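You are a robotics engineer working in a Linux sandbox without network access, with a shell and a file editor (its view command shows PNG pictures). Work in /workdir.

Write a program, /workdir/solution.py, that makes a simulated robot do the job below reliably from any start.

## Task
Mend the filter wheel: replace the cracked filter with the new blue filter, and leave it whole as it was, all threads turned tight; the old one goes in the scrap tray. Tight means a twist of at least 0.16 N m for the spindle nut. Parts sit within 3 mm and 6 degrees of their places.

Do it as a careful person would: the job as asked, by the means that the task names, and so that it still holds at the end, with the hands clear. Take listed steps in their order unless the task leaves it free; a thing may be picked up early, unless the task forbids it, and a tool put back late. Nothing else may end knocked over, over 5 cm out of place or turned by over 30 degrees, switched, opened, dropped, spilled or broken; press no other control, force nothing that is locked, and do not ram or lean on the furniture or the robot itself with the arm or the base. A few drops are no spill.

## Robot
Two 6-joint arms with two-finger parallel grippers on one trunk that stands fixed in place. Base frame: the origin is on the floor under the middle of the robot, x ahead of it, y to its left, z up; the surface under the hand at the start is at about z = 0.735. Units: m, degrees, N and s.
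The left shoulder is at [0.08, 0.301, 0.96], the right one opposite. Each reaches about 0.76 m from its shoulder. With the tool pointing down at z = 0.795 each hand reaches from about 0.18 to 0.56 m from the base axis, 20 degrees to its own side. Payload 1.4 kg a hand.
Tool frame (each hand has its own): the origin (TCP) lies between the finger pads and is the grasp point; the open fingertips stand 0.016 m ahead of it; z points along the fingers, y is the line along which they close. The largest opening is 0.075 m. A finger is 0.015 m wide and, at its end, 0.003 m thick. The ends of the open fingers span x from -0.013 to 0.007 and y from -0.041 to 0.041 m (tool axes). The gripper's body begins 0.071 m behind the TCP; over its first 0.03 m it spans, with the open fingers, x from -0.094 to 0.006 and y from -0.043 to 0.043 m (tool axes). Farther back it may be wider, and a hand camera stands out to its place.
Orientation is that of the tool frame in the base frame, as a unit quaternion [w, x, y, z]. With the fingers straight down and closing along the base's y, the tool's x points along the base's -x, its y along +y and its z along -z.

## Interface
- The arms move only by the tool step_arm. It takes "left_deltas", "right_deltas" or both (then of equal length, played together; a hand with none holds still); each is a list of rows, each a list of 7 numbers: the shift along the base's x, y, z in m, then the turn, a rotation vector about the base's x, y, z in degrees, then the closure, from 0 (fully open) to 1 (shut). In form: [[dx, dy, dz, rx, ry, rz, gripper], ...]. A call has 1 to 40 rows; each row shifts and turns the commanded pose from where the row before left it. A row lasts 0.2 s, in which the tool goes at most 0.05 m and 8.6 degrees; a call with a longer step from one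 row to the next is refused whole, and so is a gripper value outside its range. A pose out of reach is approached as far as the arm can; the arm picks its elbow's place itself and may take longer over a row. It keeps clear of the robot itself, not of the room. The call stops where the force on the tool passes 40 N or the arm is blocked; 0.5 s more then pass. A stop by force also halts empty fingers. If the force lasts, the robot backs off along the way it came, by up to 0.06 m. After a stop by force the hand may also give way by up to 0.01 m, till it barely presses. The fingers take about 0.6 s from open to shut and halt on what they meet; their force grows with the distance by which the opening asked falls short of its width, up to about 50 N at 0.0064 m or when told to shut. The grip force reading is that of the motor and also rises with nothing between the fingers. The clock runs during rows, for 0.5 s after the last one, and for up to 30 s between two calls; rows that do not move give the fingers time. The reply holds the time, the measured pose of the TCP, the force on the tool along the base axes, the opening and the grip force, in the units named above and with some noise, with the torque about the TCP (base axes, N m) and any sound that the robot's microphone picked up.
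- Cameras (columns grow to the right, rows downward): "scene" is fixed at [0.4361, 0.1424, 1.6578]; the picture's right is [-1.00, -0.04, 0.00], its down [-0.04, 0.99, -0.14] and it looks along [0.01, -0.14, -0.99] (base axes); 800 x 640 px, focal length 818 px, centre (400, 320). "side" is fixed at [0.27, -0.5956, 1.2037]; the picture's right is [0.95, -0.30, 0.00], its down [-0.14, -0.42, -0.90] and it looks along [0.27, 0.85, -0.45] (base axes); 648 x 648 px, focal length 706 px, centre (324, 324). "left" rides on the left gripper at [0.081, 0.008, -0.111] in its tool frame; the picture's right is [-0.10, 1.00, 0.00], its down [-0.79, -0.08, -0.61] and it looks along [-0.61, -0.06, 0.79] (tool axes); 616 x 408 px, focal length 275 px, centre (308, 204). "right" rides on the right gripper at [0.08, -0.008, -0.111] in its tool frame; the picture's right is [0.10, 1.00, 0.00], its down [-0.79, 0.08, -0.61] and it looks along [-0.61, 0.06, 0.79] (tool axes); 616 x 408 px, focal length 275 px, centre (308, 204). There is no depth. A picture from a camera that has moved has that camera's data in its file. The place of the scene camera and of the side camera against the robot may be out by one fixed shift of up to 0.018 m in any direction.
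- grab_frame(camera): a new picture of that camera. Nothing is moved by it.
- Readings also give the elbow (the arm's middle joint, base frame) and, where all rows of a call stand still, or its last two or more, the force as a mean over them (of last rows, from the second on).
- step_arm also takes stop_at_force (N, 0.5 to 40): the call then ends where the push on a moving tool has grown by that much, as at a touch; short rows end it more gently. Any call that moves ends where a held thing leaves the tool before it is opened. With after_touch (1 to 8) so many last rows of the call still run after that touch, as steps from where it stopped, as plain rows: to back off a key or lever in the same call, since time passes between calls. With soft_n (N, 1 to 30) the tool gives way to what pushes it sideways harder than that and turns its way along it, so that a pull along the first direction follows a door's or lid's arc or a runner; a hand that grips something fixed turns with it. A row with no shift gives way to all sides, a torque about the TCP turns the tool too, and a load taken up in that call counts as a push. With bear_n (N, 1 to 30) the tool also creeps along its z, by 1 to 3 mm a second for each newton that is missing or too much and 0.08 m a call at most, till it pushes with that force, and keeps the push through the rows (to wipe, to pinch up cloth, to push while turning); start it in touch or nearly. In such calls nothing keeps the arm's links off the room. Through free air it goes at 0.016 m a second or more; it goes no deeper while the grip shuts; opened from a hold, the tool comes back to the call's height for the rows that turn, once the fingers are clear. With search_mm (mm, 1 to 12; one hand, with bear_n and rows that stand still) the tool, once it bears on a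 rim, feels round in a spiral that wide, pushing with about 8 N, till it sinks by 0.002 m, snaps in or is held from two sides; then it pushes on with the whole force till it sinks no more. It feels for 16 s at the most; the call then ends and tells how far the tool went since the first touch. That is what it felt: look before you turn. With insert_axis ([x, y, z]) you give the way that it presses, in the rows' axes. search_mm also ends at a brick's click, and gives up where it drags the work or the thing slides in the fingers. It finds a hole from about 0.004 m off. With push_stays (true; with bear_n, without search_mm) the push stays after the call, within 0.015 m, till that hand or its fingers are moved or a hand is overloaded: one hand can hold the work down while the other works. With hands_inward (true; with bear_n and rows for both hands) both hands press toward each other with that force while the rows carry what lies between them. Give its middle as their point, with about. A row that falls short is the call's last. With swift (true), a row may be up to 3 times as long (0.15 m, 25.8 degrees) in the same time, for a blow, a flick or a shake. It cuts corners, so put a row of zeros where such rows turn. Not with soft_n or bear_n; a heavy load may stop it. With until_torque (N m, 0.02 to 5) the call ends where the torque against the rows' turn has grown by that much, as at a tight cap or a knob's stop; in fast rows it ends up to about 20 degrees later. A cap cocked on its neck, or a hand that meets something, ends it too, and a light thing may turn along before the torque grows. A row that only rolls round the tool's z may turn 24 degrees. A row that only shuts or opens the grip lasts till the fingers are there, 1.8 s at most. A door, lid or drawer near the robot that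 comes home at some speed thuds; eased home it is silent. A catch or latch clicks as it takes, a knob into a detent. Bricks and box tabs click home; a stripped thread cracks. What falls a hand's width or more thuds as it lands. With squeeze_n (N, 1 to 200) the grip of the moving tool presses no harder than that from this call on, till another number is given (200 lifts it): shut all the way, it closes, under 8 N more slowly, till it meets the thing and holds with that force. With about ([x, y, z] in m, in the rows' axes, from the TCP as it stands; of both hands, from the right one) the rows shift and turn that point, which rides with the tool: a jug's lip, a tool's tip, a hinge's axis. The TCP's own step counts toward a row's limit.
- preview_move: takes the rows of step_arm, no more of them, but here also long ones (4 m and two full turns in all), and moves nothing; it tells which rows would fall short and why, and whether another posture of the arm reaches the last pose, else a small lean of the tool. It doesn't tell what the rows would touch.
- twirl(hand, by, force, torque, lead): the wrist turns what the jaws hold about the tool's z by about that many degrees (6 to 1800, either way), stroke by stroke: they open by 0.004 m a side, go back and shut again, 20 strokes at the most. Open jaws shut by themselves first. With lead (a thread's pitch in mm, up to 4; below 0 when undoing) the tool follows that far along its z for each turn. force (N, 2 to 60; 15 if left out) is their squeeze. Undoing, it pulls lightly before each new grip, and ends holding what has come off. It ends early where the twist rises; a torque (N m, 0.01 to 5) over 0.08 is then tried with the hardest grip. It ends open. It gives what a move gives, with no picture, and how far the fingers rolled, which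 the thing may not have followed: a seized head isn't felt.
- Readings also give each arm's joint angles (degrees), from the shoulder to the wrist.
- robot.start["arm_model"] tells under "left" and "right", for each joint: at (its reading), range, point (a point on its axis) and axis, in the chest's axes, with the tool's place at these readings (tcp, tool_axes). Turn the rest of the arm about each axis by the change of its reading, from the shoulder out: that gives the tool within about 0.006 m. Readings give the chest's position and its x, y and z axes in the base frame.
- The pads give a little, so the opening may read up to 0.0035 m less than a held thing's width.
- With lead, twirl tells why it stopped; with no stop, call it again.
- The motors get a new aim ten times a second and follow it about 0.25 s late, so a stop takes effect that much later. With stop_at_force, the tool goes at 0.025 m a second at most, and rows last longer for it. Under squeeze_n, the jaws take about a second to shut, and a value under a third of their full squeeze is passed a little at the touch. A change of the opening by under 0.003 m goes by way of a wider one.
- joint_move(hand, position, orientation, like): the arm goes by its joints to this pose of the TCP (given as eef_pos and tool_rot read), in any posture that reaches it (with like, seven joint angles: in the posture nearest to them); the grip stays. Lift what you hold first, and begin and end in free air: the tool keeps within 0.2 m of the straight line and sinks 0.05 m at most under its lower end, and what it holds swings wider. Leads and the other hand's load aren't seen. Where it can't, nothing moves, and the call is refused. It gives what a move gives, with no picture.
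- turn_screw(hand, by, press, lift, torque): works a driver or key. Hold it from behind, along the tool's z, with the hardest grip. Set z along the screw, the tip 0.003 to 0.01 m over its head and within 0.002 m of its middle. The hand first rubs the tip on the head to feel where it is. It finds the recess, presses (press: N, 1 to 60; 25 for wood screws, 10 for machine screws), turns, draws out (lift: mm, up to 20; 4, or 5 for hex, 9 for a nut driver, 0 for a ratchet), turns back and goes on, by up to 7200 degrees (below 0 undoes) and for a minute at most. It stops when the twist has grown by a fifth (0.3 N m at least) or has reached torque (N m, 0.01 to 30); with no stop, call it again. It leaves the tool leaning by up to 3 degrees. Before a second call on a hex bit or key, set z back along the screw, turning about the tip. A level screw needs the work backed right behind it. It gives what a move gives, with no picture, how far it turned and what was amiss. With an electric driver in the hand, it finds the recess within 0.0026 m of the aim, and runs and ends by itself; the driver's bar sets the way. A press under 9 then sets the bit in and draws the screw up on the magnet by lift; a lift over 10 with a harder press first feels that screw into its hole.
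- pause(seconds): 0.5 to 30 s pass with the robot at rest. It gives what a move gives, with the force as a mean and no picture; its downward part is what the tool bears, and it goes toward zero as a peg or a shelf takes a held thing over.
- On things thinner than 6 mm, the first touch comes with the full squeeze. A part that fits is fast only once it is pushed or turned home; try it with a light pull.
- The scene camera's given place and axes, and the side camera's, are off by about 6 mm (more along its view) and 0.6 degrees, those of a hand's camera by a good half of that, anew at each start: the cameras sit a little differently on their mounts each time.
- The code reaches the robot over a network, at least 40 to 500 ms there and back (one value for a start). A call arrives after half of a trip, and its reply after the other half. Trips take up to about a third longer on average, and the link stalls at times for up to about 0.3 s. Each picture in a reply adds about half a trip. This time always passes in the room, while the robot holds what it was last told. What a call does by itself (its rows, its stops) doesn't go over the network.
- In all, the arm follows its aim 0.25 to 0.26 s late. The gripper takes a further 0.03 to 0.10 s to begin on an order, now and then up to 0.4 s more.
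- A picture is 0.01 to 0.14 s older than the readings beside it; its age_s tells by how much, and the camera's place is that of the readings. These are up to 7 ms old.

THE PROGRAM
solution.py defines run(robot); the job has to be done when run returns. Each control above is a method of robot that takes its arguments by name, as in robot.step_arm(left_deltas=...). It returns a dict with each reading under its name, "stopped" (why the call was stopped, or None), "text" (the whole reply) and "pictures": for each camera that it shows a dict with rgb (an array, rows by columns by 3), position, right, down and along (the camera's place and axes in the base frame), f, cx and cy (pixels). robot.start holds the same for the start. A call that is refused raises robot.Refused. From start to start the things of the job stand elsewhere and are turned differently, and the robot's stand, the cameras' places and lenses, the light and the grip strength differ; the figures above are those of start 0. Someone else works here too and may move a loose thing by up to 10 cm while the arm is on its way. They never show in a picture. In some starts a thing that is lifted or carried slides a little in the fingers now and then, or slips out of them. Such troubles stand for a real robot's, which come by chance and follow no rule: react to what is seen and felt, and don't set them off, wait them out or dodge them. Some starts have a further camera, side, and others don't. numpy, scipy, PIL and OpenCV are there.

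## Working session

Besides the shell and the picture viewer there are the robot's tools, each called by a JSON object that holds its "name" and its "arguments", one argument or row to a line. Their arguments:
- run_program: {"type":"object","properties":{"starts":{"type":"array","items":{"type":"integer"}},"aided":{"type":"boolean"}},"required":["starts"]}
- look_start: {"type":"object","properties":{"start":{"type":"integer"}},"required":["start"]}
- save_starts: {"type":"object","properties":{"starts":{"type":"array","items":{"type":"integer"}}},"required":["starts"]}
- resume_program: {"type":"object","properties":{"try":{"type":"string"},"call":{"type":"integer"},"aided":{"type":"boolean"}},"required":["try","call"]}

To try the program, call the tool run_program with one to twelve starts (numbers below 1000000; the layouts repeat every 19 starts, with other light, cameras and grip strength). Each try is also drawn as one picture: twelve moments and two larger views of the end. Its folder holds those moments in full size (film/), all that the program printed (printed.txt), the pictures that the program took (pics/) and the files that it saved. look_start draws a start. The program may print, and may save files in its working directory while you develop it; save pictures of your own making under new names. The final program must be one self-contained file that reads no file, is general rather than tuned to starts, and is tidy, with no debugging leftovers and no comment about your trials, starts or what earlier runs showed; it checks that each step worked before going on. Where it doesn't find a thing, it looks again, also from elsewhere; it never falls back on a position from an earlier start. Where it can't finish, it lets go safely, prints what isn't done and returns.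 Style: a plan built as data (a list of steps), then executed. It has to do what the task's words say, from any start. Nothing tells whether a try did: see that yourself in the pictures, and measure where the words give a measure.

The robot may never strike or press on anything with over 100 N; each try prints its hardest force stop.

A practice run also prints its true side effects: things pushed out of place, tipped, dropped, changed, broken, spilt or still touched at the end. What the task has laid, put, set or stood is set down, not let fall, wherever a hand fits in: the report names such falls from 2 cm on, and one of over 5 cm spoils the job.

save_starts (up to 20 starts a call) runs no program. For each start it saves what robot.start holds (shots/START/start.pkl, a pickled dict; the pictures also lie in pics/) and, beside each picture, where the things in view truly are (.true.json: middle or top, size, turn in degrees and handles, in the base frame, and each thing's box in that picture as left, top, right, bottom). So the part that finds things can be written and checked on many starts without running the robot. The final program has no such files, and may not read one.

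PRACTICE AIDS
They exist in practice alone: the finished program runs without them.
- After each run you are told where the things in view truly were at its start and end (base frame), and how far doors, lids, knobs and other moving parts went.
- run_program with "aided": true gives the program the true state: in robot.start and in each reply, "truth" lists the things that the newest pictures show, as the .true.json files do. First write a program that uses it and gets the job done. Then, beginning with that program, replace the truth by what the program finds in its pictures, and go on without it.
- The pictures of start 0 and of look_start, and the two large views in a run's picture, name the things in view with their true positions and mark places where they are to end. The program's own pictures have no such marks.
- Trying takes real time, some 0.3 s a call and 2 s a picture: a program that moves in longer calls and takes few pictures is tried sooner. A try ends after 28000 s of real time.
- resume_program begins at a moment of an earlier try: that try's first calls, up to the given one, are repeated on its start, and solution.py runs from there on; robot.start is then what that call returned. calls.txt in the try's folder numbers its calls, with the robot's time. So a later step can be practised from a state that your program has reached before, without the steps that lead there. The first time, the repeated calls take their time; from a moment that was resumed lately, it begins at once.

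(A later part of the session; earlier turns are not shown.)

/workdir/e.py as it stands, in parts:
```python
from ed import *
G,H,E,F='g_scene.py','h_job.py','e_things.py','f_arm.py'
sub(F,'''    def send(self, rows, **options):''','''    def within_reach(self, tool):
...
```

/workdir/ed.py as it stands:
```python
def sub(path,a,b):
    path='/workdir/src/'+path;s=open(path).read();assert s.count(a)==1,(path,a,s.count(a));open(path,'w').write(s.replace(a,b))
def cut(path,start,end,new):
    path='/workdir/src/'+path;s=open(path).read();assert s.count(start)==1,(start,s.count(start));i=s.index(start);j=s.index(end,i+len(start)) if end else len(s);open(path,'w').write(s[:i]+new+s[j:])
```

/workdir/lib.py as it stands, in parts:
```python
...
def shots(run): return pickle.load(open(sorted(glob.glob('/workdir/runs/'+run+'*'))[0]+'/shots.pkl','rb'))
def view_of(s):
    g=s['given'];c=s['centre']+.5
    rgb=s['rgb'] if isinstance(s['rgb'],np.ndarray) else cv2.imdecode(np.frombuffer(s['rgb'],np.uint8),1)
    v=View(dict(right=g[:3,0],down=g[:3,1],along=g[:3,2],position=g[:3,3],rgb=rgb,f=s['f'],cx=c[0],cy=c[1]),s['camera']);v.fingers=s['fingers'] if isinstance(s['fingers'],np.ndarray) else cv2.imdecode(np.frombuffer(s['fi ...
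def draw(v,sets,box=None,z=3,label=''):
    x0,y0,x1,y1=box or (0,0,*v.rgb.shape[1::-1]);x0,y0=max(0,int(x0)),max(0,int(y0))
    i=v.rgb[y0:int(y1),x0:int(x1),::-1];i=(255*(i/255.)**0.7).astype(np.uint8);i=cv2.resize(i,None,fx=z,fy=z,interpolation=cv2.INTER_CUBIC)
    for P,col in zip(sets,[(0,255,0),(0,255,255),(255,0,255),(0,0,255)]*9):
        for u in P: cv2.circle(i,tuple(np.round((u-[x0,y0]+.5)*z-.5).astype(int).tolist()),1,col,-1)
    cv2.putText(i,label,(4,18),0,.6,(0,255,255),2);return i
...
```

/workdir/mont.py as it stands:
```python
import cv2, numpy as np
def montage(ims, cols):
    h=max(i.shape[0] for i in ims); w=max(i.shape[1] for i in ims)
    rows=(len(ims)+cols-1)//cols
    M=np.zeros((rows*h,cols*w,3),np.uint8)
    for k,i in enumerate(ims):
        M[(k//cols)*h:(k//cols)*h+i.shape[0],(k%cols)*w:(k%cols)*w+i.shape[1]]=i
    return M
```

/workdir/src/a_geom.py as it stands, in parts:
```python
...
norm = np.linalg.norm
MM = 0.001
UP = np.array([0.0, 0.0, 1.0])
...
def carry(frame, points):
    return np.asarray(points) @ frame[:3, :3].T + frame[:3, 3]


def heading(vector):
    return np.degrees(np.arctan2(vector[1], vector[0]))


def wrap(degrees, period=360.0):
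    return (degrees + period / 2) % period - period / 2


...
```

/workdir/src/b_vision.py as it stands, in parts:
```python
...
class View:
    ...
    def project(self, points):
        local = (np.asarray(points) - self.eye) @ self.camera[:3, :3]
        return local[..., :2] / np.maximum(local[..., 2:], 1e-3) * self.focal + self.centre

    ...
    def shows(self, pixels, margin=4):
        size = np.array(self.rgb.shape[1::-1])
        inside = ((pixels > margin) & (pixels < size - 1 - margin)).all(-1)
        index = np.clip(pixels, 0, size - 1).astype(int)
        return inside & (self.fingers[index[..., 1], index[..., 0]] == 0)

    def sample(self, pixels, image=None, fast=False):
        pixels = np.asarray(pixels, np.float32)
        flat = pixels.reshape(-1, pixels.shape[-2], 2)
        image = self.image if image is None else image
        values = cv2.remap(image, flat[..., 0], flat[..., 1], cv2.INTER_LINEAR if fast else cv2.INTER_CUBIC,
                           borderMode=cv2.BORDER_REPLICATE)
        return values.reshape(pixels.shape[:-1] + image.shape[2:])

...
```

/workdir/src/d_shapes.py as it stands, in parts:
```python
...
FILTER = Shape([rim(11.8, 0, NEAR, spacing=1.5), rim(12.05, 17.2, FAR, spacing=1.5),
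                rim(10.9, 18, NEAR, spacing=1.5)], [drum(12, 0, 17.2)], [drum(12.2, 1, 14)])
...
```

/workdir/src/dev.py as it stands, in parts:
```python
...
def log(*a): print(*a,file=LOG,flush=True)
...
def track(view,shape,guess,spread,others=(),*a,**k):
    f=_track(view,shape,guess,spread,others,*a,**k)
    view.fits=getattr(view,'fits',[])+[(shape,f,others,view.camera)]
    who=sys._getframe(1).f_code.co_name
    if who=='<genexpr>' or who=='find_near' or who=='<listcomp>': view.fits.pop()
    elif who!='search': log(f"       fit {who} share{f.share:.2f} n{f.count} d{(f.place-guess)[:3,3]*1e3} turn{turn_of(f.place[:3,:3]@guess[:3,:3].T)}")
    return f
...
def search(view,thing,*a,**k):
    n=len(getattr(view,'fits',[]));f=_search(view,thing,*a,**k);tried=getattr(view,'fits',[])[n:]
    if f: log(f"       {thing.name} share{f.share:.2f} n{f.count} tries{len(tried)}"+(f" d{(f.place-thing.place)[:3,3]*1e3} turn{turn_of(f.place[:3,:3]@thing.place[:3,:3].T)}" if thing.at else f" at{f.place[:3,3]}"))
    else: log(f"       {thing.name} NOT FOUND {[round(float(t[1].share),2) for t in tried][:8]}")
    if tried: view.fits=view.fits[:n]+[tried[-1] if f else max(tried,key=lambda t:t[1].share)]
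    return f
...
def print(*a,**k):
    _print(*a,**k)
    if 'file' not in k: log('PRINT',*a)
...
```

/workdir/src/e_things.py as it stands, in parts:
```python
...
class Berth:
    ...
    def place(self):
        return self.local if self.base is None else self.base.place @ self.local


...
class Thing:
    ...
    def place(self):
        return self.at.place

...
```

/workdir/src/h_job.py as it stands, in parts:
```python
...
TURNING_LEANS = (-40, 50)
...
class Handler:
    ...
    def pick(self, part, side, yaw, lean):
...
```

{"name": "run_program", "arguments": {
  "starts": [102,98],
  "aided": true
}}

```text
start 102: the program ran to its end; ended at 39 s after 22 calls; force stops 0; side effects: none; picture: runs/029_start102/film.png
truly, at the start (base frame, m): filter module middle [0.528, 0.209, 0.786], turned -24.0 degrees; blue filter middle [0.381, 0.11, 0.744], turned 146.0 degrees; baffle ring middle [0.51, 0.167, 0.786], turned -24.0 degrees; teal filter middle [0.555, 0.172, 0.776], turned -24.0 degrees; baffle ring middle [0.555, 0.172, 0.786], turned -24.0 degrees; green filter middle [0.573, 0.213, 0.776], turned -24.0 degrees; baffle ring middle [0.573, 0.213, 0.786], turned -24.0 degrees; yellow filter middle [0.547, 0.25, 0.776], turned -24.0 degrees; baffle ring middle [0.547, 0.25, 0.786], turned -24.0 degrees; red filter middle [0.502, 0.245, 0.776], turned -24.0 degrees; baffle ring middle [0.502, 0.245, 0.786], turned -24.0 degrees; purple filter middle [0.484, 0.204, 0.776], turned -24.0 degrees; baffle ring middle [0.484, 0.204, 0.786], turned -24.0 degrees; wheel cover middle [0.528, 0.209, 0.801], turned -24.0 degrees; belt pulley middle [0.528, 0.209, 0.818], turned -24.0 degrees; spindle nut middle [0.528, 0.209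, 0.834], turned -24.0 degrees
truly, at the end (base frame, m): filter module middle [0.528, 0.209, 0.786], turned -24.0 degrees; blue filter middle [0.398, 0.164, 0.744], turned 134.0 degrees; baffle ring middle [0.51, 0.167, 0.786], turned -24.0 degrees; teal filter middle [0.555, 0.172, 0.776], turned -24.0 degrees; baffle ring middle [0.555, 0.172, 0.786], turned -24.0 degrees; green filter middle [0.573, 0.213, 0.776], turned -24.0 degrees; baffle ring middle [0.573, 0.213, 0.786], turned -24.0 degrees; yellow filter middle [0.547, 0.25, 0.776], turned -24.0 degrees; baffle ring middle [0.547, 0.25, 0.786], turned -24.0 degrees; red filter middle [0.502, 0.245, 0.776], turned -24.0 degrees; baffle ring middle [0.502, 0.245, 0.786], turned -24.0 degrees; purple filter middle [0.484, 0.204, 0.776], turned -24.0 degrees; baffle ring middle [0.484, 0.204, 0.786], turned -24.0 degrees; wheel cover middle [0.528, 0.209, 0.801], turned -24.0 degrees; belt pulley middle [0.528, 0.209, 0.818], turned -24.0 degrees; spindle nut middle [0.528, 0.209, 0.834], turned -24.0 degrees
lay failed new filter the new filter has moved
Done t=39 calls=22 pics=6

start 98: the program crashed; ended at 147 s after 138 calls; force stops 0; side effects: none; picture: runs/029_start98/film.png
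truly, at the start (base frame, m): filter module middle [0.531, 0.198, 0.786], turned -142.0 degrees; blue filter middle [0.496, -0.033, 0.744], turned -43.0 degrees; baffle ring middle [0.503, 0.233, 0.786], turned -142.0 degrees; teal filter middle [0.486, 0.191, 0.776], turned -142.0 degrees; baffle ring middle [0.486, 0.191, 0.786], turned -142.0 degrees; green filter middle [0.514, 0.156, 0.776], turned -142.0 degrees; baffle ring middle [0.514, 0.156, 0.786], turned -142.0 degrees; yellow filter middle [0.559, 0.162, 0.776], turned -142.0 degrees; baffle ring middle [0.559, 0.162, 0.786], turned -142.0 degrees; red filter middle [0.575, 0.204, 0.776], turned -142.0 degrees; baffle ring middle [0.575, 0.204, 0.786], turned -142.0 degrees; purple filter middle [0.548, 0.239, 0.776], turned -142.0 degrees; baffle ring middle [0.548, 0.239, 0.786], turned -142.0 degrees; wheel cover middle [0.531, 0.198, 0.801], turned -142.0 degrees; belt pulley middle [0.531, 0.198, 0.818], turned -142.0 degrees; spindle nut middle [0.531, 0.198, 0.834], turned -142.0 degrees
truly, at the end (base frame, m): filter module middle [0.531, 0.198, 0.786], turned -142.0 degrees; blue filter middle [0.334, 0.276, 0.744], turned -50.0 degrees; baffle ring middle [0.503, 0.233, 0.786], turned -142.0 degrees; teal filter middle [0.486, 0.191, 0.776], turned -142.0 degrees; baffle ring middle [0.486, 0.191, 0.786], turned -142.0 degrees; green filter middle [0.514, 0.156, 0.776], turned -142.0 degrees; baffle ring middle [0.514, 0.156, 0.786], turned -142.0 degrees; yellow filter middle [0.559, 0.162, 0.776], turned -142.0 degrees; baffle ring middle [0.559, 0.162, 0.786], turned -142.0 degrees; red filter middle [0.575, 0.204, 0.776], turned -142.0 degrees; baffle ring middle [0.575, 0.204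, 0.786], turned -142.0 degrees; purple filter middle [0.548, 0.239, 0.776], turned -142.0 degrees; baffle ring middle [0.548, 0.239, 0.786], turned -142.0 degrees; wheel cover middle [0.531, 0.198, 0.801], turned -142.0 degrees; belt pulley middle [0.531, 0.198, 0.818], turned -142.0 degrees; spindle nut middle [0.531, 0.198, 0.834], turned -142.0 degrees
laid new filter 1 seen 1 [-2.43 -1.   -1.6 ] 179
laid new filter 2 seen 0 [-1.64  2.59 -0.91] 50
Traceback (most recent call last):
  File "solution.py", line 1893, in run
    if 'extra' in globals(): extra(job)
                             ~~~~~^^^^^
  File "solution.py", line 1931, in extra
    print('rescued',name,job.perform(Job.rescue,name))
                         ~~~~~~~~~~~^^^^^^^^^^^^^^^^^
  File "solution.py", line 1744, in perform
    action(self, *(self.scene.things[name] for name in names))
    ~~~~~~^^^^^^^^^^^^^^^^^^^^^^^^^^^^^^^^^^^^^^^^^^^^^^^^^^^^
  File "solution.py", line 1602, in rescue
    self.tip_over(part, yaw, part.postures[part.postures.index(part.posture) - 1])
    ~~~~~~~~~~~~~^^^^^^^^^^^^^^^^^^^^^^^^^^^^^^^^^^^^^^^^^^^^^^^^^^^^^^^^^^^^^^^^^
  File "solution.py", line 1584, in tip_over
    arm = self.pick(part, "left", yaw, TURNING_LEANS[abs(wrap(heading(part.place[:3, 0]) - yaw)) > 90])
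                                       ~~~~~~~~~~~~~^^^^^^^^^^^^^^^^^^^^^^^^^^^^^^^^^^^^^^^^^^^^^^^^^^
TypeError: tuple indices must be integers or slices, not numpy.bool
```

```bash
cd /workdir; python3 - <<'E'
from ed import *
sub('h_job.py','''        arm = self.pick(part, "left", yaw, TURNING_LEANS[abs(wrap(heading(part.place[:3, 0]) - yaw)) > 90])
''','''        top_away = abs(wrap(heading(part.place[:3, 0]) - yaw)) < 90
        arm = self.pick(part, "left", yaw, min(TURNING_LEANS) if top_away else max(TURNING_LEANS))
''')
E
cat > crop.py <<'E'
from lib import *
# crop.py run regex(tag) name half zoom cols [marks]
import re
S=shots(sys.argv[1]);ims=[];name=sys.argv[3];h,z,cols=int(sys.argv[4]),int(sys.argv[5]),int(sys.argv[6])
for i,s in enumerate(S):
    if not re.search(sys.argv[2],f"{i}:{s['tag']}") or name not in s['places']: continue
    v=view_of(s);u=v.project(s['places'][name][0][:3,3]+UP*.01)
    if not v.shows(u[None],5)[0]: continue
    ims.append(draw(v,s['marks'][-1:] if len(sys.argv)>7 else [],(u[0]-h,u[1]-h,u[0]+h,u[1]+h),z,f"{i}:{s['tag'][2:9]}"))
cv2.imwrite('v/a.png',montage(ims[:cols*5],cols));print(len(ims))
E
python3 crop.py 029_start98 "l:" "new filter" 40 3 8; awk '/choose/{f=1} f' runs/029_start98/log.txt | grep -v "fit identify\|near share" | cut -c1-170 | sed -n '45,150p'
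```

```text
27
  51 t59 l feel n1 cmd[-0.02  0.   -2.36] got[-0.39 -0.29 -1.46] at[-200.34   75.93   21.77] y-30 l22 F[-5.6 -0.7 17.4] Mz-0.02 w23.4
  52 t59 l feel n1 cmd[-0.02  0.   -2.36] got[ 0.52 -0.89 -1.15] at[-199.82   75.04   20.61] y-30 l22 F[-5.6  0.8 19.4] Mz-0.05 w23.4
  53 t60 l feel n1 cmd[ 0.02 -0.    2.71] got[0.29 0.38 0.86] at[-199.53   75.42   21.47] y-30 l22 F[1.3 1.  7.3] Mz-0.01 w23.4
  54 t62 l jaws n1 cmd[0. 0. 0.] got[ 0.3  -0.1   0.49] at[-199.23   75.31   21.96] y-30 l22 F[ 0.6 -0.4  0.2] Mz-0.02 w33.3
  55 t64 l let_go n6 cmd[ 0.17 -0.01 36.07] got[ 0.73  0.96 32.99] at[-198.5    76.27   54.96] y-30 l22 F[ 3.8 -0.7 -2.1] Mz0.04 w33.3
  56 look#13 left transfer
       new filter share0.86 n69 tries1 d[ 0.87  0.76 -2.78] turn[ 0.8  -0.05 -0.16]
  57 t65 l jaws n1 cmd[0. 0. 0.] got[-0.1 -0.1 -0.1] at[-198.6    76.18   54.86] y-30 l22 F[ 1. -1. -1.] Mz0.03 w33.3
  58 t68 l travel n11 cmd[-5.42 -7.61 12.6 ] got[-6.29 -5.   15.13] at[-204.89   71.18   69.99] y40 l50 F[-1.   3.2  1.2] Mz-0.09 w33.3
  59 look#14 left close_in
       new filter share0.99 n79 tries1 d[ 1.13  1.66 -0.3 ] turn[ 0.82 -0.97  0.01]
  60 t69 l close_in n4 cmd[  2.06   2.47 -26.95] got[  0.75   2.34 -27.12] at[-204.15   73.51   42.87] y40 l50 F[-0.8 -1.2  2.3] Mz0.03 w33.3
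  61 look#15 left close_in
       new filter share0.86 n69 tries1 d[0.5  1.49 0.82] turn[ 1.18 -1.36  0.01]
  62 t70 l close_in n2 cmd[  1.78   1.56 -10.41] got[ 2.61  1.07 -8.54] at[-201.53   74.59   34.34] y40 l50 F[-1.1 -1.1  3.1] Mz0.04 w33.3
  63 look#16 left close_in
       new filter share0.88 n70 tries1 d[-0.7  -0.37  1.08] turn[ 1.15 -1.1   0.01]
  64 t72 l close_in n3 cmd[ -1.66   0.02 -11.89] got[ -1.53   0.07 -11.97] at[-203.06   74.66   22.37] y40 l50 F[ 0.5  0.2 -2.9] Mz-0.05 w33.3
  65 look#17 left close_in
       new filter share0.59 n47 tries5 d[ 2.08  0.41 -0.3 ] turn[-0.23  0.29 -0.01]
  66 t73 l close_in n2 cmd[ 2.04  0.45 -7.02] got[ 1.32  0.32 -6.52] at[-201.75   74.98   15.85] y40 l50 F[-0.1 -0.7  2.9] Mz-0.08 w33.2
  67 look#18 left close_in
       new filter share0.75 n60 tries2 d[-0.42  0.13  0.39] turn[-0.2   0.06 -0.  ]
  68 t74 l jaws n1 cmd[0. 0. 0.] got[ 0.1  -0.39  0.18] at[-201.65   74.58   16.03] y40 l50 F[-0.2 -0.2  0. ] Mz0.00 w23.4
  69 look#19 left take_hold
       fit take_hold share0.79 n41 d[0.19 0.36 0.05] turn[-0.29  0.24 -0.  ]
  70 t76 l pick n5 cmd[ 0.27 -0.12 20.9 ] got[ 1.03  0.19 19.07] at[-200.62   74.77   35.1 ] y40 l50 F[ 1.3 -0.9 -1.1] Mz0.01 w23.4
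  71 t80 l travel n13 cmd[ 6.9   9.82 29.23] got[ 7.6   5.99 30.4 ] at[-193.02   80.77   65.51] y40 l39 F[-4.9 -2.7  0.7] Mz0.05 w23.4
  72 look#20 left set_down
       belief-truth blue filter [-1.37  1.49 -3.64] tilt89/0.2
       fit mind_grip share0.88 n37 d[ 0.34 -0.32  0.15] turn[ 0.12 -0.11  0.07]
  73 t81 l set_down n3 cmd[ -1.52  -0.86 -17.73] got[ -2.45  -1.42 -16.44] at[-195.47   79.35   49.07] y40 l40 F[0.3 0.3 1.2] Mz0.00 w23.4
  74 t82 l feel n1 cmd[-0.03 -0.01 -2.25] got[ 0.04  0.2  -1.96] at[-195.43   79.55   47.1 ] y40 l40 F[-2.3 -0.3  0.9] Mz-0.03 w23.4
  75 t82 l feel n1 cmd[-0.03 -0.01 -2.25] got[ 0.11 -0.29 -1.89] at[-195.31   79.25   45.21] y40 l40 F[-0.1 -0.7  0.7] Mz0.00 w23.4
  76 t83 l feel n1 cmd[-0.03 -0.01 -2.25] got[-0.28 -0.   -2.68] at[-195.59   79.25   42.52] y40 l40 F[-1.   0.   1.4] Mz0.03 w23.4
  77 t84 l feel n1 cmd[-0.03 -0.01 -2.25] got[-0.16 -0.19 -2.56] at[-195.76   79.06   39.96] y40 l40 F[-0.8  0.1  1.7] Mz-0.02 w23.4
  78 t85 l feel n1 cmd[-0.03 -0.01 -2.25] got[ 0.86 -0.08 -2.97] at[-194.9    78.98   36.99] y40 l40 F[ 1.   0.1 -0.7] Mz-0.03 w23.4
  79 t86 l feel n1 cmd[-0.03 -0.01 -2.25] got[-0.38  0.3  -1.58] at[-195.28   79.27   35.42] y40 l40 F[-0.8  0.2  1. ] Mz0.01 w23.4
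  80 t86 l feel n1 cmd[-0.03 -0.01 -2.25] got[ 0.14  0.11 -2.37] at[-195.14   79.39   33.05] y40 l40 F[-3.4 -1.4  2.7] Mz0.04 w23.4
  81 t87 l feel n1 cmd[-0.03 -0.01 -2.25] got[ 0.84 -0.1  -2.48] at[-194.3    79.29   30.57] y40 l40 F[-3.2 -0.3  1.8] Mz-0.02 w23.4
  82 t88 l feel n1 cmd[-0.03 -0.01 -2.25] got[-0.37  0.29 -2.18] at[-194.67   79.58   28.39] y40 l40 F[-3.3 -0.9  1.5] Mz0.03 w23.4
  83 t89 l feel n1 cmd[-0.03 -0.01 -2.25] got[ 0.05 -0.28 -3.27] at[-194.62   79.3    25.13] y40 l40 F[-1.5 -0.6  1.6] Mz0.03 w23.4
  84 t89 l feel n1 cmd[-0.03 -0.01 -2.25] got[-0.1  -0.19 -0.8 ] at[-194.72   79.11   24.33] y40 l40 F[-1.4  0.4  0.9] Mz-0.01 w23.4
  85 t90 l feel n1 cmd[-0.03 -0.01 -2.25] got[-0.16 -0.1  -2.37] at[-194.88   79.01   21.95] y40 l40 F[ 0.1  0.5 -0.2] Mz-0.07 w23.4
  86 t91 l feel n1 cmd[-0.03 -0.01 -2.25] got[-0.09 -0.19 -0.19] at[-194.97   78.82   21.76] y40 l40 F[-1.1 -0.6  3.5] Mz-0.19 w23.4
  87 t92 l feel n1 cmd[0.05 0.01 3.1 ] got[0.09 0.3  0.49] at[-194.88   79.12   22.26] y40 l40 F[2.1 1.1 0.4] Mz-0.05 w23.4
  88 t92 l feel n1 cmd[-0.03 -0.01 -2.25] got[-0.09  0.68 -0.29] at[-194.97   79.8    21.97] y40 l40 F[-2.6 -0.2  3.5] Mz-0.01 w23.4
  89 t93 l feel n1 cmd[-0.03 -0.01 -2.25] got[-0.09 -0.48 -0.18] at[-195.06   79.32   21.79] y40 l40 F[-1.1 -0.3  6.2] Mz-0.11 w23.4
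  90 t94 l feel n1 cmd[0.06 0.01 3.83] got[0.3  0.49 0.7 ] at[-194.76   79.81   22.48] y40 l40 F[-3.4 -1.2  1.7] Mz0.06 w23.4
  91 t95 l jaws n1 cmd[0. 0. 0.] got[-0.01 -0.98  0.19] at[-194.77   78.82   22.67] y40 l40 F[-1.6 -0.5  1.9] Mz0.02 w33.6
  92 t97 l let_go n6 cmd[ 0.47  0.1  35.36] got[ 0.44 -0.19 33.84] at[-194.33   78.63   56.51] y40 l40 F[ 3.2  1.2 -3.2] Mz-0.02 w33.6
LAID new filter 1
  93 t98 l jaws n1 cmd[0. 0. 0.] got[-0.1  0.  -0.2] at[-194.43   78.63   56.32] y40 l40 F[ 1.8  0.9 -1.2] Mz0.01 w74.8
  94 t100 l travel n8 cmd[12.36  3.24 15.35] got[11.62  5.66 11.32] at[-182.81   84.29   67.63] y26 l11 F[ 3.1 -0.5 -1.1] Mz-0.02 w74.8
  95 look#21 left examine
  96 t101 l jaws n1 cmd[0. 0. 0.] got[ 0.1  -0.29  0.58] at[-182.71   84.     68.21] y26 l11 F[ 1.6 -0.3 -1.2] Mz-0.01 w74.8
  97 t104 l travel n9 cmd[ -2.53 -18.35  -0.17] got[ -1.83 -17.57   0.  ] at[-184.54   66.43   68.22] y-34 l12 F[-3.5  0.2  1. ] Mz0.05 w74.8
  98 look#22 left examine
       identify new filter at[340.87 280.76 735.  ] span0.01: 1 [-2.43 -1.   -1.6 ] heading-141 2.4s
PRINT laid new filter 1 seen 1 [-2.43 -1.   -1.6 ] 179
  99 t109 l jaws n1 cmd[0. 0. 0.] got[-0.21 -0.5  -0.04] at[-184.75   65.93   68.18] y-34 l12 F[-0.3 -0.1 -0.2] Mz0.00 w34.9
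 100 t112 l travel n12 cmd[-18.91   3.08   4.85] got[-18.21   5.57   6.08] at[-202.96   71.51   74.26] y39 l50 F[-1.5  2.2  0.3] Mz-0.02 w34.9
 101 look#23 left close_in
       new filter share0.84 n57 tries1 d[ 3.08  3.57 -2.98] turn[ 0.42 -0.51 -0.9 ]
 102 t114 l close_in n4 cmd[  2.05   4.16 -29.7 ] got[  1.4    4.11 -27.75] at[-201.56   75.62   46.5 ] y40 l50 F[-1.  -0.5  1.3] Mz0.06 w34.9
 103 look#24 left close_in
       new filter share0.86 n57 tries1 d[-0.5   1.    1.18] turn[ 0.25 -0.31 -0.15]
 104 t115 l close_in n2 cmd[  0.05   0.93 -12.08] got[ -0.16   1.61 -11.88] at[-201.72   77.22   34.63] y39 l50 F[ 0.  -0.3  3.2] Mz0.07 w34.9
 105 look#25 left close_in
       new filter share0.86 n56 tries1 d[-0.26 -0.48  0.75] turn[ 0.22 -0.27  0.14]
 106 t116 l close_in n3 cmd[ -0.14  -1.23 -10.52] got[ -0.36  -0.34 -10.52] at[-202.07   76.88   24.11] y39 l50 F[-2.2 -0.2  2.9] Mz0.06 w34.9
 107 look#26 left close_in
       new filter share0.79 n50 tries2 d[-0.63 -0.77  0.29] turn[-0.01  0.01 -0.06]
 108 t118 l close_in n2 cmd[-0.4  -1.69 -6.54] got[-0.65 -2.76 -6.4 ] at[-202.72   74.12   17.71] y39 l50 F[-1.1  1.1  1.2] Mz0.00 w34.9
 109 look#27 left close_in
       new filter share0.71 n37 tries5 d[ 0.08 -0.78  0.31] turn[ 0.07 -0.08  0.88]
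 110 t119 l jaws n1 cmd[0. 0. 0.] got[ 0.34 -0.09 -0.1 ] at[-202.38   74.03   17.6 ] y39 l50 F[-0.2  0.3  0.1] Mz0.02 w23.6
 111 look#28 left take_hold
       fit take_hold share0.62 n21 d[ 1.96  1.55 -0.57] turn[-0.1   0.12 -0.85]
 112 t121 l pick n5 cmd[ 0.26 -0.12 20.92] got[ 0.44  0.2  19.12] at[-201.95   74.23   36.72] y39 l50 F[-1.4  0.7  1.2] Mz-0.03 w23.6
 113 t124 l travel n13 cmd[ 7.96 12.25 24.36] got[ 8.    6.81 25.06] at[-193.95   81.04   61.79] y50 l39 F[-2.2 -2.5  2.1] Mz0.00 w23.6
 114 look#29 left set_down
       belief-truth blue filter [-2.43 -0.23  2.26] tilt179/0.4
       fit mind_grip share0.62 n21 d[-0.27 -0.22 -0.24] turn[ 0.12 -0.02  0.  ]
 115 t126 l set_down n2 cmd[ -0.77   0.09 -14.26] got[ -0.33   0.2  -13.01] at[-194.28   81.24   48.78] y50 l37 F[ 5.   1.2 -3.6] Mz-0.01 w23.6
 116 t126 l feel n1 cmd[-0.03 -0.01 -2.27] got[-0.8 -0.3 -2.4] at[-195.08   80.95   46.37] y50 l37 F[-3.8 -1.6  2.2] Mz0.06 w23.6
 117 t127 l feel n1 cmd[-0.03 -0.01 -2.27] got[-0.17 -0.17 -1.76] at[-195.25   80.77   44.61] y50 l37 F[-1.8 -0.1  2.5] Mz-0.01 w23.6
 118 t128 l feel n1 cmd[-0.03 -0.01 -2.27] got[ 0.12  0.01 -2.19] at[-195.12   80.78   42.43] y50 l37 F[-2.1 -1.5  1.1] Mz0.00 w23.6
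 119 t129 l feel n1 cmd[-0.03 -0.01 -2.27] got[ 0.14  0.01 -2.77] at[-194.99   80.78   39.66] y50 l37 F[-1.6  0.2  0.8] Mz0.00 w23.6
 120 t130 l feel n1 cmd[-0.03 -0.01 -2.27] got[ 0.03 -0.39 -2.38] at[-194.96   80.4    37.29] y50 l37 F[-2.4 -0.2  0.9] Mz0.00 w23.6
 121 t130 l feel n1 cmd[-0.03 -0.01 -2.27] got[-0.07  0.09 -2.58] at[-195.03   80.49   34.71] y50 l37 F[-1.  -0.2  2.2] Mz0.03 w23.6
 122 t131 l feel n1 cmd[-0.03 -0.01 -2.27] got[ 0.03  0.21 -1.97] at[-195.     80.7    32.74] y50 l37 F[-2.4 -0.4  3.2] Mz0.02 w23.6
 123 t132 l feel n1 cmd[-0.03 -0.01 -2.27] got[-0.28 -0.2  -1.48] at[-195.29   80.5    31.26] y50 l37 F[-1.9 -0.8  1.2] Mz0.02 w23.6
 124 t133 l feel n1 cmd[-0.03 -0.01 -2.27] got[ 0.14  0.21 -2.47] at[-195.15   80.71   28.8 ] y50 l37 F[-2.3  0.2  1.4] Mz0.01 w23.6
 125 t133 l feel n1 cmd[-0.03 -0.01 -2.27] got[-0.06  0.71 -2.46] at[-195.2    81.42   26.34] y50 l37 F[-2.9 -1.1  1. ] Mz0.02 w23.6
 126 t134 l feel n1 cmd[-0.03 -0.01 -2.27] got[-0.17 -0.27 -2.77] at[-195.37   81.14   23.57] y50 l37 F[-1.4  0.3  1.5] Mz0.00 w23.6
 127 t135 l feel n1 cmd[-0.03 -0.01 -2.27] got[ 0.94 -0.21 -2.48] at[-194.43   80.94   21.09] y50 l37 F[ 1.7  0.8 -1.4] Mz0.02 w23.6
 128 t136 l feel n1 cmd[-0.03 -0.01 -2.27] got[-0.58  0.21 -0.98] at[-195.02   81.14   20.11] y50 l37 F[ 0.1 -0.3  2.9] Mz-0.05 w23.6
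 129 t137 l feel n1 cmd[-0.03 -0.01 -2.27] got[-0.2  -0.71 -0.38] at[-195.21   80.43   19.73] y50 l38 F[0.7 0.5 5.1] Mz-0.03 w23.6
 130 t137 l feel n1 cmd[0.04 0.01 3.03] got[-0.43 -0.1   0.77] at[-195.64   80.33   20.5 ] y50 l38 F[ 2.6  1.5 -0.7] Mz-0.02 w23.6
 131 t138 l jaws n1 cmd[0. 0. 0.] got[ 1.05  0.34 -0.25] at[-194.59   80.67   20.26] y50 l38 F[0.4 0.4 1.1] Mz-0.02 w33.8
 132 t140 l let_go n6 cmd[ 0.46  0.12 35.42] got[-0.55  0.48 32.7 ] at[-195.13   81.15   52.95] y50 l37 F[ 2.1  0.4 -1.3] Mz0.00 w33.8
LAID new filter 2
 133 t141 l jaws n1 cmd[0. 0. 0.] got[ 0.1   0.29 -0.  ] at[-195.03   81.44   52.95] y50 l38 F[ 1.7  0.5 -2.1] Mz0.02 w75.0
 134 t143 l travel n8 cmd[12.26 -0.36 17.95] got[12.52  1.33 16.84] at[-182.51   82.77   69.79] y26 l12 F[ 4.  -0.1 -1. ] Mz-0.06 w75.0
 135 look#30 left examine
```

View /workdir/v/a.png

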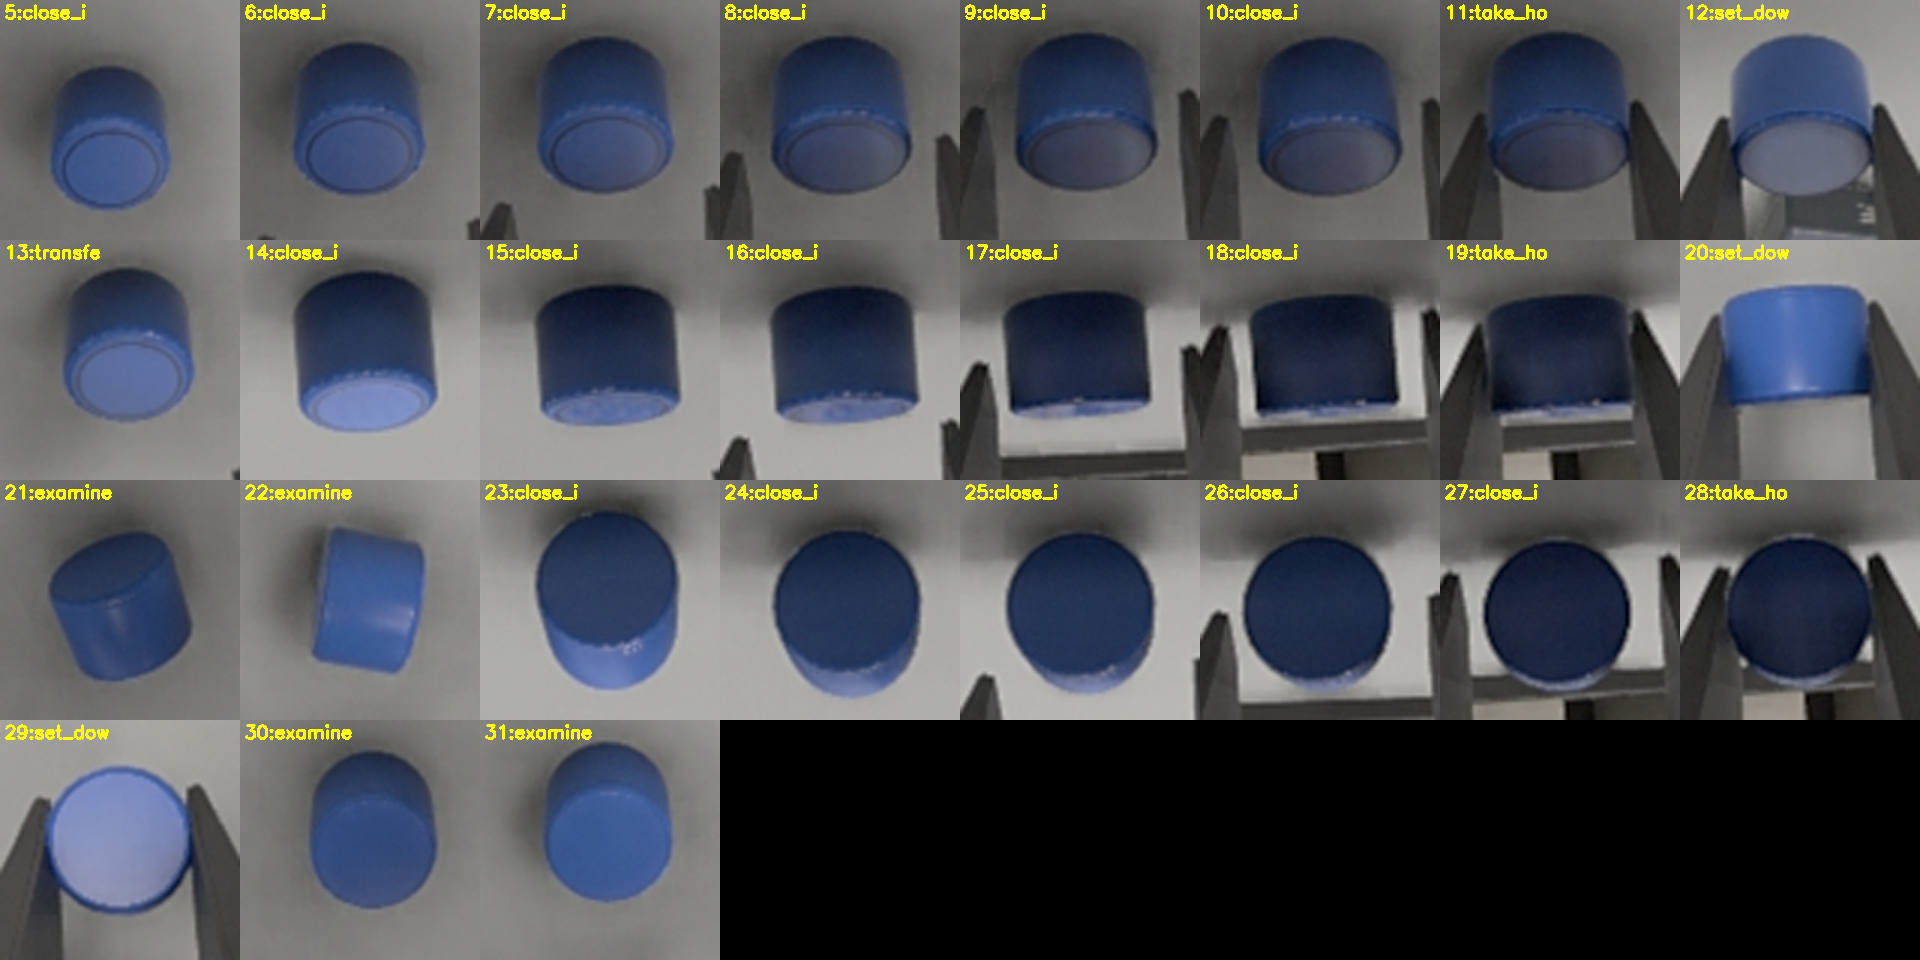

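```bash
cd /workdir; cat > t2.py <<'E'
from lib import *
R=np.arange(7.5,12.1,.25)
def prof(v,place):
    top=carry(place,(0,0,.018));grey=np.log(v.rgb.astype(np.float32).mean(2)+5)
    a=np.arange(36)*np.pi/18
    P=top+MM*R[:,None,None]*np.c_[np.cos(a),np.sin(a),0*a][None]
    return v.sample(v.project(P),grey)
def groove(v,place):
    p=prof(v,place);k=4
    dip=np.minimum(p[:-2*k],p[2*k:])-p[k:-k]
    return dip
def show(tag,v,place):
    f=track(v,FILTER,place,(1,1,1,.003,.003,.003));d=groove(v,f.place)
    print(tag,f"{f.share:.2f} d{norm(v.eye-place[:3,3]):.2f}",np.round(100*np.median(d,1)).astype(int),'%.1f'%(100*np.median(d[2:9].max(0))))
S=shots('029_start98');print(R[4:-4])
for i in (5,6,13,30,31):
    show(i,view_of(S[i]),S[i+1 if i<30 else i]['places']['new filter'][0])
for run in sorted(glob.glob('runs/02[67]_*')):
    S=shots(run[5:])
    I=[i for i,s in enumerate(S[:-1]) if s['step']==7 and s['tag']=='l:close_in'][:1]
    for i in I: show(run[5:]+':%d'%i,view_of(S[i]),S[i+1]['places']['new filter'][0])
E
python3 t2.py
```

```text
[ 8.5   8.75  9.    9.25  9.5   9.75 10.   10.25 10.5  10.75 11.  ]
5 0.89 d0.20 [ -7  -5  -4  -3   3   1  -5  -4  -9 -11 -16] 18.8
6 0.88 d0.17 [-18 -22 -22 -16   1  14  19  16  -1 -15 -23] 21.7
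13 0.78 d0.17 [-16 -15 -14   0   6   3  -3 -11 -13  -7  -4] 10.0
30 0.78 d0.18 [ -2  -2  -2  -2  -3  -5  -9 -10  -3   0   5] -0.5
31 0.89 d0.18 [-1 -1 -1 -2 -2 -4 -8 -9 -7 -2  4] -0.3
026_start11:140 0.81 d0.20 [-6 -6 -7 -3 -3 -6 -6 -7 -7 -5 -4] 5.5
026_start12:131 0.82 d0.20 [-19 -25 -21 -11   3  18  19  11  -3 -18 -27] 25.1
026_start14:80 0.85 d0.20 [-26 -27 -29  -2  14  16  19   0 -14 -17 -21] 37.8
026_start15:68 0.84 d0.19 [ -4 -10 -15 -20 -22 -10  -3  14  11   0 -13] 24.1
026_start16:91 0.85 d0.18 [ -8  -9 -12   0   1   1   4  -5 -12 -15 -17] 19.5
026_start17:74 0.80 d0.19 [ -2  -4  -8 -14 -18 -15  -9   6   2  -3 -18] 31.1
026_start18:84 0.89 d0.20 [-39 -52 -45 -17  20  46  41  17 -20 -48 -52] 49.3
026_start38:108 0.88 d0.18 [-11 -11 -10  -7  -4  -1   1   1   0  -1  -3] 2.9
026_start4:101 0.84 d0.20 [-20 -17  -8   6  12   4  -9 -14 -18 -17 -10] 12.5
026_start45:81 0.88 d0.20 [-21 -26 -23 -10   5  21  21  10  -5 -21 -28] 23.2
026_start6:111 0.86 d0.20 [-27 -33 -31 -10  14  26  29  10 -14 -27 -34] 31.8
026_start8:86 0.83 d0.20 [ -3  -5  -9 -12 -10  -7  -1   6   5  -2  -7] 15.7
027_start102:76 0.90 d0.20 [-23 -26 -24 -10   8  21  23  10  -8 -21 -27] 24.8
027_start104:113 0.85 d0.21 [-33 -40 -39 -21   9  30  38  19  -9 -30 -40] 40.4
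027_start105:105 0.72 d0.18 [-7 -6 -5 -4 -1  1  0  0 -4 -5 -9] 4.9
027_start108:83 0.90 d0.20 [-14 -15 -12  -5   3  11  12   5  -3 -11 -17] 12.6
027_start109:87 0.81 d0.20 [-21 -24 -21  -9   6  18  21   9  -6 -18 -26] 22.5
027_start113:94 0.84 d0.19 [-21 -25 -31 -15  13  12   7  13 -36 -38 -36] 54.0
027_start95:87 0.88 d0.20 [-16 -17 -13  -3   4   5  -2  -8 -14 -10  -5] 7.8
027_start96:106 0.75 d0.20 [-21 -18 -21  -3  11   4   5   3 -22 -20 -23] 36.7
027_start97:82 0.94 d0.19 [-22 -26 -23 -13   5  20  21  13  -5 -20 -27] 23.0
027_start98:88 0.84 d0.19 [-29 -35 -30  -7  15  28  30   7 -15 -30 -35] 35.1
027_start99:95 0.86 d0.20 [-20 -18 -10   3  12   6  -6 -15 -17 -12  -7] 13.5
```

```bash
cd /workdir && ls && wc -l src/* && cat build.sh && ls runs | tail -40
```

```text
__pycache__
ba.py
build.sh
crop.py
e.py
ed.py
f1.py
f2.py
f3.py
f4.py
f5.py
f6.py
f7.py
fails.py
fing.pkl
fing.py
fit1.py
fit2.py
gcol.py
handfit.py
kin.py
lg.sh
lib.py
mg.py
mont.py
nb.py
off.py
old
ortho.py
p1.py
p2.py
pics
runs
shots
show.py
slides.py
solution.py
src
st.sh
start0
t.py
t2.py
t3.py
t4.py
t5.py
tab.py
trk.py
v
x_break.py
x_drag.py
x_lay.py
x_osc.py
z.py
   99 src/a_geom.py
  345 src/b_vision.py
   88 src/c_kin.py
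   65 src/d_shapes.py
  122 src/dev.py
  203 src/e_things.py
   13 src/exp.py
  149 src/f_arm.py
  218 src/g_scene.py
  615 src/h_job.py
 1917 total
# sh build.sh final | sh build.sh [RESUME python expr] [UNTIL] [extra file]
cat src/[a-z]_*.py > solution.py
if [ "$1" != final ]; then cat src/dev.py >> solution.py; echo "RESUME=${1:-None};UNTIL=${2:-None}" >> solution.py; [ -n "$3" ] && cat $3 >> solution.py; fi
python3 -m py_compile solution.py
024_start5
025_start1
025_start10
025_start11
025_start12
025_start13
025_start14
025_start2
025_start3
025_start4
025_start6
025_start8
025_start9
026_start11
026_start12
026_start14
026_start15
026_start16
026_start17
026_start18
026_start38
026_start4
026_start45
026_start6
026_start8
027_start100
027_start102
027_start104
027_start105
027_start108
027_start109
027_start113
027_start95
027_start96
027_start97
027_start98
027_start99
028_start100
029_start102
029_start98
```

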